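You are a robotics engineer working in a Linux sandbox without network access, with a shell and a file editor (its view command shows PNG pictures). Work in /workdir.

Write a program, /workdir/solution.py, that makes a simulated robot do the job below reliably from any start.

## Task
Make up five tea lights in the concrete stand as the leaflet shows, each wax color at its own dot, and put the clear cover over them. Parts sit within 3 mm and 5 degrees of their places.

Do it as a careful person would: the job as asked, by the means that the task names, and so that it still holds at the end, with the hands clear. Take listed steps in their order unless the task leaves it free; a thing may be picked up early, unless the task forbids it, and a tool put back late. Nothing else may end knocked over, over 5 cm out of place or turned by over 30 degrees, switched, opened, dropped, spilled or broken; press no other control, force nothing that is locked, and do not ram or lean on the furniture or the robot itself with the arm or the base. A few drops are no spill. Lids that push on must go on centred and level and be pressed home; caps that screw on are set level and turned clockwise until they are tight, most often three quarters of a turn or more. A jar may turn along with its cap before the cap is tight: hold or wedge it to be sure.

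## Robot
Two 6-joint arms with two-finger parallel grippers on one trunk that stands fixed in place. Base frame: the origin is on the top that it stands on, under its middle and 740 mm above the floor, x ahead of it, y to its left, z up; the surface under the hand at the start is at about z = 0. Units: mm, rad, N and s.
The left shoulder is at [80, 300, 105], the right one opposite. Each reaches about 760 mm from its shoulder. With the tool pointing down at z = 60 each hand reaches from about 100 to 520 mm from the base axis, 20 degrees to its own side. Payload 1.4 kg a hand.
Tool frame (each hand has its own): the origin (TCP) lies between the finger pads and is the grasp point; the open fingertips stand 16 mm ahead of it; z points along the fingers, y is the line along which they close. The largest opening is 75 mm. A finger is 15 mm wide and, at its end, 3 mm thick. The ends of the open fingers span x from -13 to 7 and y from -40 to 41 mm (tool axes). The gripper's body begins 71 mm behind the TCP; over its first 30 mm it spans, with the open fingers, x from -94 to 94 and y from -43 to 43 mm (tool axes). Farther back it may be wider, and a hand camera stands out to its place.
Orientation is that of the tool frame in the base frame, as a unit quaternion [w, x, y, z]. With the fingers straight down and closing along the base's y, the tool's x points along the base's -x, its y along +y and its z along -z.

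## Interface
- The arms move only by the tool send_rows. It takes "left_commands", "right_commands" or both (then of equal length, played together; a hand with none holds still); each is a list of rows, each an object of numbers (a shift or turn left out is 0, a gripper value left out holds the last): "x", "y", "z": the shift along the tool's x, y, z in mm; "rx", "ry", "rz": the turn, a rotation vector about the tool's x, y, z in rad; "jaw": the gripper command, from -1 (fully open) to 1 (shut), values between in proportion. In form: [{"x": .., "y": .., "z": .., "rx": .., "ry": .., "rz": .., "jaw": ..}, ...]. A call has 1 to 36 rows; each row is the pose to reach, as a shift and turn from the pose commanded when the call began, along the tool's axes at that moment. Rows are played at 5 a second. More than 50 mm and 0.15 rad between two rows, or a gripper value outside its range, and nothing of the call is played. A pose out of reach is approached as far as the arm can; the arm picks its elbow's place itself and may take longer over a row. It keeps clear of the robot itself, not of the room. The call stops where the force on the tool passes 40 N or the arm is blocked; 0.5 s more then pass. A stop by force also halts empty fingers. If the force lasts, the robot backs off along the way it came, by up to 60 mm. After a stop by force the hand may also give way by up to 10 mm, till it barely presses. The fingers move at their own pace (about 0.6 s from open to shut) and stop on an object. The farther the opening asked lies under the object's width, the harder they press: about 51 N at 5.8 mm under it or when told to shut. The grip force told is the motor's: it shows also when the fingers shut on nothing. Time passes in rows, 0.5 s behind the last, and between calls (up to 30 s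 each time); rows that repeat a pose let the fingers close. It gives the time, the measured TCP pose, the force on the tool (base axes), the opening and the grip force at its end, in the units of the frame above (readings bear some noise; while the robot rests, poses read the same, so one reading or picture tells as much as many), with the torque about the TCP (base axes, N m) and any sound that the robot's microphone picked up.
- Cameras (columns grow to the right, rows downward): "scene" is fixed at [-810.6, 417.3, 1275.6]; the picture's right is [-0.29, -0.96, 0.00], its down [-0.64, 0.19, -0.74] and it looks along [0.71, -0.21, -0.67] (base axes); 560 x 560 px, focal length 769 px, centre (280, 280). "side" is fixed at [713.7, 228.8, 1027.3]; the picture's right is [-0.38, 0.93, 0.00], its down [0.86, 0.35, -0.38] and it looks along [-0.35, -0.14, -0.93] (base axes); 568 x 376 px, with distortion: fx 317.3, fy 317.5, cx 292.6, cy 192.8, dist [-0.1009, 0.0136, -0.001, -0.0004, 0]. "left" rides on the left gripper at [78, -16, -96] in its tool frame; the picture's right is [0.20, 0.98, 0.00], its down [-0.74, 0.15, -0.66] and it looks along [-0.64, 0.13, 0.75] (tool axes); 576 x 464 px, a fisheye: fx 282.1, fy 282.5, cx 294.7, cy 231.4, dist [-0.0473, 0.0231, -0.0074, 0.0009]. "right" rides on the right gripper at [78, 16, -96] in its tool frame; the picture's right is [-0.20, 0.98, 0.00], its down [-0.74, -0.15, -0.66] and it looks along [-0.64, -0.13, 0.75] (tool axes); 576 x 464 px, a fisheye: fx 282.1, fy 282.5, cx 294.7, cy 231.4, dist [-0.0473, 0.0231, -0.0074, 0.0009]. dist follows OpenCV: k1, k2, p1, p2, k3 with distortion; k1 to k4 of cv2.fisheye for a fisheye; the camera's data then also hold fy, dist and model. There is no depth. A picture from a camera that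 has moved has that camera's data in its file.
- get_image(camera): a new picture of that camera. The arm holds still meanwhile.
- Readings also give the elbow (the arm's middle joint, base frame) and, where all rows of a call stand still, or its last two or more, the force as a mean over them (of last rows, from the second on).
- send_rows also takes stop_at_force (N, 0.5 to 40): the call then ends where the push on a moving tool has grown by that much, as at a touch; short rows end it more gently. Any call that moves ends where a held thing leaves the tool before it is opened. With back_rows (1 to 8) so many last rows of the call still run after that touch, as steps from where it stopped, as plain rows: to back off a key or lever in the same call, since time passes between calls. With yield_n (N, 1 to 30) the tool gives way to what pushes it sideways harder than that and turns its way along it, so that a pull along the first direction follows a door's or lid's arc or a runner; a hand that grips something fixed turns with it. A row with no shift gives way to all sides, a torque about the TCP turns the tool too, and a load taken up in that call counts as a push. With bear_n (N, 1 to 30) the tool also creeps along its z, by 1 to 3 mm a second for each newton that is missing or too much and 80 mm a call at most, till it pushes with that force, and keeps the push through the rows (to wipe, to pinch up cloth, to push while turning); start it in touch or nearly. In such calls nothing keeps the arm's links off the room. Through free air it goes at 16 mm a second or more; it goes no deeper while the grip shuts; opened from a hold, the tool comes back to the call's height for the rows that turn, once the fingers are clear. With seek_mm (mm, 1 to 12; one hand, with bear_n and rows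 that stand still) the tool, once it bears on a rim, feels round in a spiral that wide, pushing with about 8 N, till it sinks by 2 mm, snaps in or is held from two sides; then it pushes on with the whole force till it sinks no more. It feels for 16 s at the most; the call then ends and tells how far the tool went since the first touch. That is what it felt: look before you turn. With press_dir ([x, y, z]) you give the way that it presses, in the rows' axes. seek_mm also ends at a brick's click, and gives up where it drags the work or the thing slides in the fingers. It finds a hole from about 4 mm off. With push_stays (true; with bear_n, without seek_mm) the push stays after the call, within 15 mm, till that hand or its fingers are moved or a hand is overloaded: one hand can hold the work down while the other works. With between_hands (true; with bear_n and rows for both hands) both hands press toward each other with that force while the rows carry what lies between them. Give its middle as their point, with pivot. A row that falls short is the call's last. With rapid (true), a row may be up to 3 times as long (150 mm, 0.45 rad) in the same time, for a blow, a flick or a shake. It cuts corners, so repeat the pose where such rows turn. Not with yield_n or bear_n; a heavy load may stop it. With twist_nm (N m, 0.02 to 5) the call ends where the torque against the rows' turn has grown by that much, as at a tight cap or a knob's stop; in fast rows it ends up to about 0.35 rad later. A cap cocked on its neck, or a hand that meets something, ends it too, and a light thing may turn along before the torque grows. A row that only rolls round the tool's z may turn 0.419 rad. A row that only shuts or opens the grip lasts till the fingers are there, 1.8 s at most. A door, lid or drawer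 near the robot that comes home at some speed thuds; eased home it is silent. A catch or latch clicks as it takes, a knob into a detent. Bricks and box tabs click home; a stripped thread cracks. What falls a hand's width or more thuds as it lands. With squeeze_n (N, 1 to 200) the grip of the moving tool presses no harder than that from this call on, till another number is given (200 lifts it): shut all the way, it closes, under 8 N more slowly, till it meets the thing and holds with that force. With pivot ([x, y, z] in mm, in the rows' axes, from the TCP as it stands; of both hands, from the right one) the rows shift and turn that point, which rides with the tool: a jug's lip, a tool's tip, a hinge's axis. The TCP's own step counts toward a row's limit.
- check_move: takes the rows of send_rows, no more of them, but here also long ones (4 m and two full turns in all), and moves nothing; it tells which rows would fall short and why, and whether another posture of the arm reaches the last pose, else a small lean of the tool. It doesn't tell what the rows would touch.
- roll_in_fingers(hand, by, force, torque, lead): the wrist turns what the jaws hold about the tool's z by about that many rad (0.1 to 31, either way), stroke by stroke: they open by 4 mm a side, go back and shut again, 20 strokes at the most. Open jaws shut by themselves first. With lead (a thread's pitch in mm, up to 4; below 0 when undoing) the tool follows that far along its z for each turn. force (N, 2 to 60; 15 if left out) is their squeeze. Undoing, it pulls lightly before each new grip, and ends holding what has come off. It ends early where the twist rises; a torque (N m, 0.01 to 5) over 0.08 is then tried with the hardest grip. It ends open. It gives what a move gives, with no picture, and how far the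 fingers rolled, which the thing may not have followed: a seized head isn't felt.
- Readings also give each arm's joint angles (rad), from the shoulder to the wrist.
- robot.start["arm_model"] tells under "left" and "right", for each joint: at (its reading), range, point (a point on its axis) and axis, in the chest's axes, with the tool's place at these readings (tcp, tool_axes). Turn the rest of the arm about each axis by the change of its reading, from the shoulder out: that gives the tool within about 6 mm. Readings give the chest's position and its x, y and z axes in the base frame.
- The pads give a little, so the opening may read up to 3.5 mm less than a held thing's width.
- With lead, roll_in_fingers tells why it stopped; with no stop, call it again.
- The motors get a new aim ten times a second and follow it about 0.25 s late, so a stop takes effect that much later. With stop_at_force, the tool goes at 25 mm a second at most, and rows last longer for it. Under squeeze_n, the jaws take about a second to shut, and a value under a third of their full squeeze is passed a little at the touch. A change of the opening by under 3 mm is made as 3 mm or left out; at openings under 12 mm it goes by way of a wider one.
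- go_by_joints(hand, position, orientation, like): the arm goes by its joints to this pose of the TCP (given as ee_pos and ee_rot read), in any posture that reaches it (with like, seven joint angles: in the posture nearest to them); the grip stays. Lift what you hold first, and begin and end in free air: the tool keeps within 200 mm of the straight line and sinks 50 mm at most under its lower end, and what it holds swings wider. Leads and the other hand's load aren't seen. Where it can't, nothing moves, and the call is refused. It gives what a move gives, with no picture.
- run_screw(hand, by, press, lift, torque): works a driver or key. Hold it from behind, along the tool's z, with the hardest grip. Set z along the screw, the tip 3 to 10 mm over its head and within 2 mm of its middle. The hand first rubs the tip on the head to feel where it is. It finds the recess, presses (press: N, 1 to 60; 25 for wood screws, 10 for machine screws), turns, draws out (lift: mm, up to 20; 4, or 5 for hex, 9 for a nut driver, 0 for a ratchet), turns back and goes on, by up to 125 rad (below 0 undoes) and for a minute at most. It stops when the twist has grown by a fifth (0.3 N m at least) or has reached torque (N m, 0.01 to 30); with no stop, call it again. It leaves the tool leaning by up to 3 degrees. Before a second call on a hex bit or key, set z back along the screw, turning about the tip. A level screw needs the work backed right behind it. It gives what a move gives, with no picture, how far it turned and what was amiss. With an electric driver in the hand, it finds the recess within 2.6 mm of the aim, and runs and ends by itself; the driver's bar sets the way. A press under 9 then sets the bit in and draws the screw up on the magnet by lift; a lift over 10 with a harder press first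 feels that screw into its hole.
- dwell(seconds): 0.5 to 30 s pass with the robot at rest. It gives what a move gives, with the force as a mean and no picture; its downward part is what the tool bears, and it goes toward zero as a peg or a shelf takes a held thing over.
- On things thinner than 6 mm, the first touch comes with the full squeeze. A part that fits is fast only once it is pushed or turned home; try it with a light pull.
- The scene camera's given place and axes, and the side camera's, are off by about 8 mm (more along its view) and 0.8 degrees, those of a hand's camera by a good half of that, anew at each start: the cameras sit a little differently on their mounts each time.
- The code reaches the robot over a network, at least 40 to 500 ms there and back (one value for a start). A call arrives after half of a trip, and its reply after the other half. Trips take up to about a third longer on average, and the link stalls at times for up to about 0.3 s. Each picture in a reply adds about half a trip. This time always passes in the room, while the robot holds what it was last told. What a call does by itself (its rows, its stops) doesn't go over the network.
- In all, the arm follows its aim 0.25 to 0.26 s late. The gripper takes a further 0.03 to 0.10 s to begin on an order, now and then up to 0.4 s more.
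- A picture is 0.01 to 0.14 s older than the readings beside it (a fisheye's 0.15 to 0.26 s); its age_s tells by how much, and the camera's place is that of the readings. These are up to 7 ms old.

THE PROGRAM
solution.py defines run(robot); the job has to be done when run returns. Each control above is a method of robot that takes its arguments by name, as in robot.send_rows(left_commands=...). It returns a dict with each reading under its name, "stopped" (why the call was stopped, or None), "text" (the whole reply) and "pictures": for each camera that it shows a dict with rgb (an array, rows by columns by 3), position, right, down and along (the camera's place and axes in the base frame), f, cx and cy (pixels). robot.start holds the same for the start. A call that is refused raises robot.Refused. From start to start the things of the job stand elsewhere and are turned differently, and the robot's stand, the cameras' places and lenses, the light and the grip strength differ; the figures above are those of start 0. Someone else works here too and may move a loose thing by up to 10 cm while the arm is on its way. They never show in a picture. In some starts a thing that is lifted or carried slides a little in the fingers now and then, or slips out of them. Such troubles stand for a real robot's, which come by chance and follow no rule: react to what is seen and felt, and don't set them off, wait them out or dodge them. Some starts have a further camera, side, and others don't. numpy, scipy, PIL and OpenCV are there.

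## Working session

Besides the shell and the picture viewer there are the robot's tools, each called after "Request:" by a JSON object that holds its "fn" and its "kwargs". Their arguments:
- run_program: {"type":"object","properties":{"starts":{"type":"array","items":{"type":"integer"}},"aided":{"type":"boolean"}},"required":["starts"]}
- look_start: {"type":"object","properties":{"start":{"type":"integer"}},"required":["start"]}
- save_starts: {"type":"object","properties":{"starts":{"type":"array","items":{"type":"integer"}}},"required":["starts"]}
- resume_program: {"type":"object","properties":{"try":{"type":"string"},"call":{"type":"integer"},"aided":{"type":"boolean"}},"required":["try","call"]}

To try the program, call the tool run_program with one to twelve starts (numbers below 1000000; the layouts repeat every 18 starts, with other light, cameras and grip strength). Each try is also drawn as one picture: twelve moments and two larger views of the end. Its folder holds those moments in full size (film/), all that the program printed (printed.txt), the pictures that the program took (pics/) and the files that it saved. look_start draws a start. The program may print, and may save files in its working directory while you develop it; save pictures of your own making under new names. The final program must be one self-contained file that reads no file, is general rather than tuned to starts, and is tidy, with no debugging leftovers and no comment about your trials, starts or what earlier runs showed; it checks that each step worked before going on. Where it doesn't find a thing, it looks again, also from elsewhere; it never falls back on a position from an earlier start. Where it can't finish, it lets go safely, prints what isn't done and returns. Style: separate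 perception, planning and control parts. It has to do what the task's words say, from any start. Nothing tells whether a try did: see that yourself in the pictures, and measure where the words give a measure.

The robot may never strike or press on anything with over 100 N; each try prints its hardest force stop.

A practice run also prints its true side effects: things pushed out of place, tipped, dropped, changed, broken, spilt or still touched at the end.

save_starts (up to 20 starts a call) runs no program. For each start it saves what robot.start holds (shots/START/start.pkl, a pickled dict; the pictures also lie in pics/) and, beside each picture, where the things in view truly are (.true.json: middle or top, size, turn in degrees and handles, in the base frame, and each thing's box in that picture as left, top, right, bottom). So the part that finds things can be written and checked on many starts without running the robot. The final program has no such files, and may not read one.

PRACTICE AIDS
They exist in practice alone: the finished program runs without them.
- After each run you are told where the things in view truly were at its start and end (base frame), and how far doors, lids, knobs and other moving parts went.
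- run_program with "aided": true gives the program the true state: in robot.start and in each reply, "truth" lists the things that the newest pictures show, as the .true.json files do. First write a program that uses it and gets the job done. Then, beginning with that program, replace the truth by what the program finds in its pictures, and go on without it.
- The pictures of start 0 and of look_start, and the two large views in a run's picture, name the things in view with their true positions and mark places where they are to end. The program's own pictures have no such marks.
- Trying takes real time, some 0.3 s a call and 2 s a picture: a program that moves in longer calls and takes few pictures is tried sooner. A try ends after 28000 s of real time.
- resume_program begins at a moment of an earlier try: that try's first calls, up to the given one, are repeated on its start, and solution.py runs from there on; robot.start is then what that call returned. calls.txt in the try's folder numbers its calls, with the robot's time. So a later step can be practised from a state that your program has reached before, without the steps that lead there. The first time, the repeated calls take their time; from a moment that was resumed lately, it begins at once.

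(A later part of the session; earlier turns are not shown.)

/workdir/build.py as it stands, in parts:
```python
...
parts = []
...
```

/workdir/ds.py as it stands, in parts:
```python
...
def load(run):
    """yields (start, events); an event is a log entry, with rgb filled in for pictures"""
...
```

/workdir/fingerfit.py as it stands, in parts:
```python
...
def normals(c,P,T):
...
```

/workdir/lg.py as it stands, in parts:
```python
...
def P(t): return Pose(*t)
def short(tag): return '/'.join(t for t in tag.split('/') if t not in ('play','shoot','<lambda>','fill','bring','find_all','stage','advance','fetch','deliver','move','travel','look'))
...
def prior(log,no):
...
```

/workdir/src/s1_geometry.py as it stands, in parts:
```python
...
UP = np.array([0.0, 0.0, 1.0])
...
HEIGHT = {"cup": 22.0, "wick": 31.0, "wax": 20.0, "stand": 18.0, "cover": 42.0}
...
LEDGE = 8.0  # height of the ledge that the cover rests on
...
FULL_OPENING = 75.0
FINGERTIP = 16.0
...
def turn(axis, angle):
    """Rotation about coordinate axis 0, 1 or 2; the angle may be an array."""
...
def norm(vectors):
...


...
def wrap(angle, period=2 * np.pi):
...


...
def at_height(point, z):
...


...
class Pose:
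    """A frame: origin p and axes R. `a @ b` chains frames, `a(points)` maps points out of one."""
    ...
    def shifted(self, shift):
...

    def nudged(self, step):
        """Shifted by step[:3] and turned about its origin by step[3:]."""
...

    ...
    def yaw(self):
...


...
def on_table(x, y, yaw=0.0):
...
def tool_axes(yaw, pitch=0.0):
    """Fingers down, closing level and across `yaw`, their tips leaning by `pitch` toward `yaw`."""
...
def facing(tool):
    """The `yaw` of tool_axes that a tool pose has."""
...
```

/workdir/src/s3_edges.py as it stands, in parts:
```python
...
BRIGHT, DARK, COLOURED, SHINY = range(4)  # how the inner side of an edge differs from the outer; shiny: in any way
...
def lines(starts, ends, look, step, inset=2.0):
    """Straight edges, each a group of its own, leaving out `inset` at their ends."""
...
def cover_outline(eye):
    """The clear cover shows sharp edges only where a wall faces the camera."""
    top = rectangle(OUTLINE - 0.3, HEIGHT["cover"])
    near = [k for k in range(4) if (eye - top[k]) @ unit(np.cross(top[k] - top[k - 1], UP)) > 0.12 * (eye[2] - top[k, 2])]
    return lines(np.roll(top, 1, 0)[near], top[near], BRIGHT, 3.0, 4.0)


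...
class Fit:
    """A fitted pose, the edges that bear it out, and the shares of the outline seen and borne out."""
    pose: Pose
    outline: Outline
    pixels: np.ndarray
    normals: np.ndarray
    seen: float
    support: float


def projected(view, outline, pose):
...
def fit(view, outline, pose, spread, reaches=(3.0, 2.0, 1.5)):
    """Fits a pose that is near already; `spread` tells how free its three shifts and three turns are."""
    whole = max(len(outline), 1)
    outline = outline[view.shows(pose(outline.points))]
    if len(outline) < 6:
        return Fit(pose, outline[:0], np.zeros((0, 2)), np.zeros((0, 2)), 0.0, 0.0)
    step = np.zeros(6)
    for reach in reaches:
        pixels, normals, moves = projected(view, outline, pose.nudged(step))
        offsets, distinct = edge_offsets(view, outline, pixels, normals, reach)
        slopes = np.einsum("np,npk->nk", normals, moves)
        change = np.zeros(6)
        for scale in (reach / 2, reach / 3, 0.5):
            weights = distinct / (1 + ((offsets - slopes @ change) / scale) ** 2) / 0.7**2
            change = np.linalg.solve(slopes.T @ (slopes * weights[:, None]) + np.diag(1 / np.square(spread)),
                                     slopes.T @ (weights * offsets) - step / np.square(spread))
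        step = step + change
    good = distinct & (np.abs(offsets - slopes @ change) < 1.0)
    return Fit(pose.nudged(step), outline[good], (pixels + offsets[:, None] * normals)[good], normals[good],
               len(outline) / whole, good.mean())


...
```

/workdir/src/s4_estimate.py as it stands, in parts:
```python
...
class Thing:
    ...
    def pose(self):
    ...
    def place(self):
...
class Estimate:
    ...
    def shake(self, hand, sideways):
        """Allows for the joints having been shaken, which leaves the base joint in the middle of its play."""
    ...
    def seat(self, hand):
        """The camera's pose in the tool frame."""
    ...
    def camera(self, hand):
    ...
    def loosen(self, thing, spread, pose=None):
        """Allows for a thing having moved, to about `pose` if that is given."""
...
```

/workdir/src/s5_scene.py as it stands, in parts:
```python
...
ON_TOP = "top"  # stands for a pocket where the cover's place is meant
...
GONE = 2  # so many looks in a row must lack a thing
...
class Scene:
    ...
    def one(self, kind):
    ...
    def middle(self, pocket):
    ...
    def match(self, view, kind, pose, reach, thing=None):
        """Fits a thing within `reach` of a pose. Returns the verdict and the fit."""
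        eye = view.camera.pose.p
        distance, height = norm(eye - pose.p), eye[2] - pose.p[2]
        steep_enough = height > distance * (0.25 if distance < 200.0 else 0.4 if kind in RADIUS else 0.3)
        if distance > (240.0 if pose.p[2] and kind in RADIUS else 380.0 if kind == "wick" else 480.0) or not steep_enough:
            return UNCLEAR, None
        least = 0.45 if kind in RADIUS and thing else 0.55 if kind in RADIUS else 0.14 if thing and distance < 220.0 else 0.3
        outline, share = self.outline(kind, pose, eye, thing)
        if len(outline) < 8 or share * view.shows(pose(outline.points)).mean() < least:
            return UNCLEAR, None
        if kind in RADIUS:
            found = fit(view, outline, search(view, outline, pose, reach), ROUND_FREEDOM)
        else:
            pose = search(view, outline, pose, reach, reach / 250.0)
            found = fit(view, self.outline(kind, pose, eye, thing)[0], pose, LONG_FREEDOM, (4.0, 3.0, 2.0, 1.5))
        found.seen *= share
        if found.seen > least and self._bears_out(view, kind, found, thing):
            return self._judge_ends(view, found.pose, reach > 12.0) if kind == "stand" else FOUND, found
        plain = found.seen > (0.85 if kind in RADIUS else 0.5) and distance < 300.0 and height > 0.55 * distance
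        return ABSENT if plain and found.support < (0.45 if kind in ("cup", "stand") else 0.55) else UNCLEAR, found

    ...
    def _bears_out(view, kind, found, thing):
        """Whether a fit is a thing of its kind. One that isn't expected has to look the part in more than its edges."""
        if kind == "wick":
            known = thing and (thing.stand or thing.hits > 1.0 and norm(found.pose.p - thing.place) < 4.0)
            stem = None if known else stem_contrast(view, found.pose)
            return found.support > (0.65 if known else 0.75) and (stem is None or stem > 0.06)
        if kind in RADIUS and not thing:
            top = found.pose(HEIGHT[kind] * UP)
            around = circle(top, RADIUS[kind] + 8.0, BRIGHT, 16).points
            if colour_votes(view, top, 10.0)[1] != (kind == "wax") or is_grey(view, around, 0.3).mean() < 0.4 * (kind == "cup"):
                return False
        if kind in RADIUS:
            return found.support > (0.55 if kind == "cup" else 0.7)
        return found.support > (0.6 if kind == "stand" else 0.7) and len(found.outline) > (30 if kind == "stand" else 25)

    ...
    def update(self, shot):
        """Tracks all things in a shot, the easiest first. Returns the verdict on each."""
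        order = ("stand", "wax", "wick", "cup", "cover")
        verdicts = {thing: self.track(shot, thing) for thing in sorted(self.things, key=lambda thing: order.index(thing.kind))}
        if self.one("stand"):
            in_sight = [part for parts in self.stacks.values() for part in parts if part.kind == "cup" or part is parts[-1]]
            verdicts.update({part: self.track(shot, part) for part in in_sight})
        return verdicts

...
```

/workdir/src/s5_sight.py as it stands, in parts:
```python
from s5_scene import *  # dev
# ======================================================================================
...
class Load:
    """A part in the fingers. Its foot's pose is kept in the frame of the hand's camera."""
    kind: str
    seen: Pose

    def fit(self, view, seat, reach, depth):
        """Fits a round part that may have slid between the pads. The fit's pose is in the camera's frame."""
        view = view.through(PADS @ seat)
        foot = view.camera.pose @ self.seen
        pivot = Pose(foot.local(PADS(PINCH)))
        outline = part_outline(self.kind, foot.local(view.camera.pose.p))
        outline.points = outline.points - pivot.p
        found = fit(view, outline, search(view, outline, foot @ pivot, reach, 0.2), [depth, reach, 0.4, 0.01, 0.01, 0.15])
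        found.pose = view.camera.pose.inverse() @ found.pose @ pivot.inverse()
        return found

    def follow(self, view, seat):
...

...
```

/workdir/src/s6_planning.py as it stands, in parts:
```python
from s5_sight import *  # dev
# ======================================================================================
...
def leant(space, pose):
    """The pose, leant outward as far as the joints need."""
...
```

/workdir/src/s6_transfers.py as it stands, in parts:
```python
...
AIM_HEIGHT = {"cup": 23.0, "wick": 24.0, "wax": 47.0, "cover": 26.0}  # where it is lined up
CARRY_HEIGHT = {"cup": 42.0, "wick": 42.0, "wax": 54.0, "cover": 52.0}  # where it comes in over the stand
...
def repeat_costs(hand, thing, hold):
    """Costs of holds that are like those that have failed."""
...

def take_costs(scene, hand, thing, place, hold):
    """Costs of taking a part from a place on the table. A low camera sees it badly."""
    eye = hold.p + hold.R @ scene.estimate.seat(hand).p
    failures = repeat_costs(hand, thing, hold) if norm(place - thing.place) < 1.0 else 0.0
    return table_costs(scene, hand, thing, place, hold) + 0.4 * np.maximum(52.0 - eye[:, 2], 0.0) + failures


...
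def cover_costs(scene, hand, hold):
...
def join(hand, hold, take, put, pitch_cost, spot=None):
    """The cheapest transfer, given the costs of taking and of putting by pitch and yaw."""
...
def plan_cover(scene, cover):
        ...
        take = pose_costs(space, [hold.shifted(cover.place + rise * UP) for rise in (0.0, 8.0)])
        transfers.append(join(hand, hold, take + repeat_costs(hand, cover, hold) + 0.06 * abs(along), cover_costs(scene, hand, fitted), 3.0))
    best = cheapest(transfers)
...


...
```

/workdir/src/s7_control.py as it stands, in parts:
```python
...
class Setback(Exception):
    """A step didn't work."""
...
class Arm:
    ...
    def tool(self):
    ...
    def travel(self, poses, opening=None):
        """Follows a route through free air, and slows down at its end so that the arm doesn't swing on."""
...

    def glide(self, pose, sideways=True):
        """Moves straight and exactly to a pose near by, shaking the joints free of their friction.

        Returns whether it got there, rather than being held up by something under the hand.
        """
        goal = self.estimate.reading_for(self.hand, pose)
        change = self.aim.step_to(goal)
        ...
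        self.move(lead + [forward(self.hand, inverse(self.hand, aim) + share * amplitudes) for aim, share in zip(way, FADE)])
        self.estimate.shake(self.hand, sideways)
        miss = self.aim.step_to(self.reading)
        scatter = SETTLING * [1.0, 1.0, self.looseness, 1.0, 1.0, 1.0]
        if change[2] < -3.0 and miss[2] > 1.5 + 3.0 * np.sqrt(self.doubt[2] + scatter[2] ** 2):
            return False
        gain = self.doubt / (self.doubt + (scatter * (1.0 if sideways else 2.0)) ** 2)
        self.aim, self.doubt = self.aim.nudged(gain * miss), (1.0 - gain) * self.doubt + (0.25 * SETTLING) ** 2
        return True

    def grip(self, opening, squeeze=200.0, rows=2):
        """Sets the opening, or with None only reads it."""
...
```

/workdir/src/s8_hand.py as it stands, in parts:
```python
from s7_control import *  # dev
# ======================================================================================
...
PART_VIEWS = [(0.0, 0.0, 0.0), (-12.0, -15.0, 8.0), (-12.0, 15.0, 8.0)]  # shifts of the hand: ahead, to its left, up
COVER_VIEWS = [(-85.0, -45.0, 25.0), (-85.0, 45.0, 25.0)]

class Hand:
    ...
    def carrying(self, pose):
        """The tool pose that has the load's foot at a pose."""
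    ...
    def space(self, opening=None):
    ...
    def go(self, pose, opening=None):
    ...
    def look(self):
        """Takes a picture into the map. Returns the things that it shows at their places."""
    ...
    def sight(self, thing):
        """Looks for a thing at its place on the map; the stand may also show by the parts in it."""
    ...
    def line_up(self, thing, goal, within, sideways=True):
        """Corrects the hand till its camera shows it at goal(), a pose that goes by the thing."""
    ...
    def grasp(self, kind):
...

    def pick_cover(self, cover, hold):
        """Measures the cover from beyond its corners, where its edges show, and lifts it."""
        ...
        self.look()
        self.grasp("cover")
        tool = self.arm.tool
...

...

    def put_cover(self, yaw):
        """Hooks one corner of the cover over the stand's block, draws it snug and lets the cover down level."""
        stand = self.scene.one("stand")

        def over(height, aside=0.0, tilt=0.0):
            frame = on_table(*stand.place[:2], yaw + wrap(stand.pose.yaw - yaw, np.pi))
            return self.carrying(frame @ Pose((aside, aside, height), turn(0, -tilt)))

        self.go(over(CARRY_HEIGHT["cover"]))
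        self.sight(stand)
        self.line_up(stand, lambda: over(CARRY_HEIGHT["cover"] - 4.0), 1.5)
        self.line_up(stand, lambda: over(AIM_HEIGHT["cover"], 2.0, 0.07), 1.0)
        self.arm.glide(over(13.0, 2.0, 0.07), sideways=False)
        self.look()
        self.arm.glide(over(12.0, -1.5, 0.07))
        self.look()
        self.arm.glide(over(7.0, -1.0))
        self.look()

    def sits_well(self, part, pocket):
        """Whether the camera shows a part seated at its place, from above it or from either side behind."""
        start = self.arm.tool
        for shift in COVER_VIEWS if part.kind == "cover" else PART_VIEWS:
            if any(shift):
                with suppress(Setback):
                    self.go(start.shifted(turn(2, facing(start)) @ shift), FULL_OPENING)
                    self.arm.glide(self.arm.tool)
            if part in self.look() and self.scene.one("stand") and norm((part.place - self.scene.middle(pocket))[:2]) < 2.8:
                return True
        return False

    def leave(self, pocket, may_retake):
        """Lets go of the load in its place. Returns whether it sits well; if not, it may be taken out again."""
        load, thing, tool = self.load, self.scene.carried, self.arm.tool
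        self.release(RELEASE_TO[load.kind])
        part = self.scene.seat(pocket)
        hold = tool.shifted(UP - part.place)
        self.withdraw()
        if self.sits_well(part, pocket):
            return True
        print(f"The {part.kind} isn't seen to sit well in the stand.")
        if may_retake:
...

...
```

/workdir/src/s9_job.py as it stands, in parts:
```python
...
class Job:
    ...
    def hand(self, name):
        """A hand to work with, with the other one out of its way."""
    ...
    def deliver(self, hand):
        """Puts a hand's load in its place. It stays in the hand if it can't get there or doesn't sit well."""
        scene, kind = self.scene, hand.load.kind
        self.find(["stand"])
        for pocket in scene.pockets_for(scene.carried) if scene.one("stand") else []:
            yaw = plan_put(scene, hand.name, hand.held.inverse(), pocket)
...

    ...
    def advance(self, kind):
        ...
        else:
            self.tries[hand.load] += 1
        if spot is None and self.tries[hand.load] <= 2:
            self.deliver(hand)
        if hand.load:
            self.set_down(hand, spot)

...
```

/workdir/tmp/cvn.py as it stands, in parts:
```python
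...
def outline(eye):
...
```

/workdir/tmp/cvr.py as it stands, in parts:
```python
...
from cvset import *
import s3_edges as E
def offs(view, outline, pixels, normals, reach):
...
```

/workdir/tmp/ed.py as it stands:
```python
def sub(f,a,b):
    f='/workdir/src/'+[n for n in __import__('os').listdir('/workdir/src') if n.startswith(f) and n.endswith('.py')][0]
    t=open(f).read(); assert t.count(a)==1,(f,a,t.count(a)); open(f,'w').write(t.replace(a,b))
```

```bash
cd /workdir/tmp && cat > e_c10a.py <<'E'
from ed import sub
sub('s3_edges','''    """The clear cover shows sharp edges only where a wall faces the camera."""''','''    """The clear cover shows sharp edges only where a wall faces the camera and its top is seen steeply."""''')
sub('s3_edges','''    return lines(np.roll(top, 1, 0)[near], top[near], BRIGHT, 3.0, 4.0)
''','''    outline = lines(np.roll(top, 1, 0)[near], top[near], BRIGHT, 3.0, 4.0)
    return outline[eye[2] - HEIGHT["cover"] > 0.55 * norm(outline.points - eye)]
''')
sub('s3_edges','''    seen: float
    support: float
''','''    seen: float
    support: float
    weakest: float = 0.0  # the support of the group of edges that has the least
''')
sub('s3_edges','''    return Fit(pose.nudged(step), outline[good], (pixels + offsets[:, None] * normals)[good], normals[good],
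               len(outline) / whole, good.mean())''','''    groups = [good[outline.group == group] for group in np.unique(outline.group)]
    return Fit(pose.nudged(step), outline[good], (pixels + offsets[:, None] * normals)[good], normals[good],
               len(outline) / whole, good.mean(), min((group.mean() for group in groups if len(group) > 7), default=0.0))''')
sub('s5_scene','''        return found.support > (0.6 if kind == "stand" else 0.7) and len(found.outline) > (30 if kind == "stand" else 25)''',
'''        return found.support > 0.6 and len(found.outline) > 25 and (kind == "stand" or found.weakest > 0.4)''')
sub('s5_scene','''found.support < (0.45 if kind in ("cup", "stand") else 0.55)''','''found.support < (0.55 if kind in ("wick", "wax") else 0.45)''')
sub('s5_scene','''            in_sight = [part for parts in self.stacks.values() for part in parts if part.kind == "cup" or part is parts[-1]]''',
'''            in_sight = [part for parts in self.stacks.values() for part in parts
                        if part.kind == "cup" or part is parts[-1] and part.kind != "cover"]''')
sub('s5_sight','''    seen: Pose

''','''    seen: Pose
    attempts: int = 0  # how often it was brought to the stand

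''')
sub('s6_tr','''        transfers.append(join(hand, hold, take + repeat_costs(hand, cover, hold) + 0.06 * abs(along), cover_costs(scene, hand, fitted), 3.0))''',
'''        take += repeat_costs(hand, cover, hold) + 0.06 * abs(along) + 0.3 * np.maximum(100.0 - eye_height(scene, hand, hold), 0.0)
        transfers.append(join(hand, hold, take, cover_costs(scene, hand, fitted), 3.0))''')
sub('s6_tr','''    eye = hold.p + hold.R @ scene.estimate.seat(hand).p
''','')
sub('s6_tr','''0.4 * np.maximum(52.0 - eye[:, 2], 0.0)''','''0.4 * np.maximum(52.0 - eye_height(scene, hand, hold), 0.0)''')
sub('s6_tr','''def take_costs(''','''def eye_height(scene, hand, poses):
    return (poses.p + poses.R @ scene.estimate.seat(hand).p)[:, 2]


def take_costs(''')
sub('s7_control','''    def glide(self, pose, sideways=True):
        """Moves straight and exactly to a pose near by, shaking the joints free of their friction.

        Returns whether it got there, rather than being held up by something under the hand.
        """
''','''    def push(self, pose, sideways=True):
        """Aims straight at a pose near by, shaking the joints free of their friction. Returns the step asked for."""
''')
sub('s7_control','''        self.estimate.shake(self.hand, sideways)
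        miss =''','''        self.estimate.shake(self.hand, sideways)
        return change

    def glide(self, pose, sideways=True):
        """Moves exactly to a pose near by. Returns whether it got there, rather than being held up from below."""
        change = self.push(pose, sideways)
        miss =''')
sub('s8_hand','''COVER_VIEWS = [(-85.0, -45.0, 25.0), (-85.0, 45.0, 25.0)]''',
'''COVER_VIEWS = [(-175.0, 65.0, 170.0), (-175.0, -65.0, 170.0), (-155.0, 80.0, 150.0), (-155.0, -80.0, 150.0)]  # the camera's places''')
s=open('../src/s8_hand.py').read()
a,b=s.index('    def pick_cover('),s.index('        self.grasp("cover")')
s=s[:a]+'''    def measure_cover(self, cover, yaw):
        """Looks at the cover from beyond its corners, where its edges show, facing along it at a yaw."""
        self.scene.estimate.loosen(cover, 2.0)
        sightings, axes = 0, tool_axes(yaw)
        for eye in COVER_VIEWS:
            with suppress(Setback):
                self.go(Pose(cover.place + turn(2, yaw) @ eye - axes @ self.scene.estimate.seat(self.name).p, axes), FULL_OPENING)
                self.arm.glide(self.arm.tool)
                sightings += cover in self.look()
            if sightings == 2 or cover.misses >= GONE:
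                break
        if not sightings or cover.misses >= GONE:
            cover.misses = GONE
            raise Setback("the cover isn't seen where it was")

    def pick_cover(self, cover, hold):
        """Takes the cover by its long walls and lifts it."""
        relative = on_table(0.0, 0.0, -cover.pose.yaw) @ hold
        self.measure_cover(cover, facing(hold))
        self.go(cover.pose @ Pose(30.0 * UP) @ relative)
        self.arm.glide(leant(self.space(), cover.pose @ Pose(24.0 * UP) @ relative))
        self.look()
        if not self.arm.glide(cover.pose @ relative):
            raise Setback(f"the {self.name} hand met something on its way down")
'''+s[b:]
a,b=s.index('    def put_cover('),s.index('    def leave(')
s=s[:a]+'''    def put_cover(self, yaw):
        """Hooks one corner of the cover over the stand's block, draws it snug and lets the cover down level."""
        stand, spare = self.scene.one("stand"), 1.0 + 2.0 * self.load.attempts

        def over(height, along=0.0, across=0.0, tilt=0.0):
            frame = on_table(*stand.place[:2], yaw + wrap(stand.pose.yaw - yaw, np.pi))
            return self.carrying(frame @ Pose((along, across, height), turn(0, -tilt)))

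        self.go(over(CARRY_HEIGHT["cover"]))
        self.sight(stand)
        self.line_up(stand, lambda: over(CARRY_HEIGHT["cover"] - 4.0), 1.5)
        self.line_up(stand, lambda: over(AIM_HEIGHT["cover"], 2.5, 2.5, 0.07), 1.0)
        self.arm.push(over(13.0, spare, 3.0, 0.07), sideways=False)
        self.arm.push(over(12.5, -spare - 1.5, -3.0, 0.07))
        self.look()
        self.arm.push(over(LEDGE - 1.5, -spare, -2.0))
        self.look()
        if (self.arm.tool @ self.held).p[2] > LEDGE + 3.0:
            raise Setback("the cover doesn't go right down")

    def sees_seated(self, part, pocket):
        """Whether the camera shows a round part seated in its pocket, from above it or from either side behind."""
        start = self.arm.tool
        for shift in PART_VIEWS:
            if any(shift):
                with suppress(Setback):
                    self.go(start.shifted(turn(2, facing(start)) @ shift), FULL_OPENING)
                    self.arm.glide(self.arm.tool)
            if part in self.look() and self.scene.one("stand") and norm((part.place - self.scene.middle(pocket))[:2]) < 2.8:
                return True
        return False

    def feels_seated(self, cover):
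        """Whether the fingertips meet the cover's top at the height that it has when it is right down."""
        axes, tip, top = self.arm.tool.R, np.array([-1.0, 0.0, FINGERTIP]), LEDGE + HEIGHT["cover"]

        def tips_at(height):
            return leant(self.space(), Pose(at_height(cover.place, height) - axes @ tip, axes))

        self.go(tips_at(top + 20.0))
        self.arm.grip(30.0)
        self.arm.glide(tips_at(top + 14.0))
        self.look()
        self.arm.push(tips_at(top - 5.0), sideways=False)
        felt = self.arm.tool(tip)[2]
        self.arm.travel([tips_at(top + 20.0)])
        print(f"felt {felt:.1f}")  # dev
        return abs(felt - top) < 3.0

'''+s[b:]
s=s.replace("if self.sits_well(part, pocket):","if self.feels_seated(part) if pocket == ON_TOP else self.sees_seated(part, pocket):").replace("isn't seen to sit well in the stand","doesn't seem to sit well in its place")
open('../src/s8_hand.py','w').write(s)
sub('s9_job','''        else:
            self.tries[hand.load] += 1
        if spot is None and self.tries[hand.load] <= 2:
''','''        if spot is None and hand.load.attempts < 3:
''')
sub('s9_job','''        scene, kind = self.scene, hand.load.kind
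''','''        scene, kind = self.scene, hand.load.kind
        hand.load.attempts += 1
''')
E
python3 e_c10a.py && cd .. && cat build.py && python3 build.py exp/dev.py
```

```text
"""build.py [extra files] : concatenates src modules (and experiment files) into solution.py"""
import sys, glob, re
args = sys.argv[1:]
out = 'solution.py'
if args and args[0] == '-o': out = args[1]; args = args[2:]
if args and args[0] == '--only': files = args[1:]
else: files = sorted(glob.glob('src/s*.py')) + args
parts = []
for f in files:
    text = ''.join(l for l in open(f) if not (l.rstrip().endswith('# dev') and (l.startswith('from s') or not args)))
    parts.append(text.strip('\n') + '\n')
open(out, 'w').write('\n\n'.join(parts))
print(out, sum(p.count('\n') for p in parts), 'lines')
solution.py 2374 lines
```

```bash
cd /workdir && python3 - <<'E'
import sys; sys.path.insert(0,'/workdir')
from lg import *
for run in sorted(glob.glob('runs/01[3-9]_*')+glob.glob('runs/020_*')):
    try: s,log=load(run)
    except Exception as ex: continue
    for e in log:
        st=e['reply'].get('stopped')
        if st and 'force' not in st and 'block' not in st:
            B=prior(log,e['no']); h='left' if 'left_commands' in e['args'] else 'right'
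            print(run[-11:],e['no'],short(e['tag'])[-40:],st[:50],B['load'] and B['load'][0],P(e['after']['tool'][h]).p.round(),e['reply'].get('sound'))
E
for f in runs/017_*/printed.txt; do echo $f $(grep -c Setback $f); done | tr '\n' ' '
```

```text
017_start58 394 put_in/go stopped in row 8 (left hand): the held thing left  wax [221. 100.  82.] None
017_start58 451 pick/take_up/withdraw stopped in row 8 (left hand): the held thing left  wax [ 172. -133.   82.] None
runs/017_start54/printed.txt 0 runs/017_start55/printed.txt 0 runs/017_start56/printed.txt 0 runs/017_start57/printed.txt 0 runs/017_start58/printed.txt 0 runs/017_start59/printed.txt 0 runs/017_start60/printed.txt 0 runs/017_start61/printed.txt 0 runs/017_start62/printed.txt 2 runs/017_start63/printed.txt 0 runs/017_start64/printed.txt 0 runs/017_start65/printed.txt 0 
```

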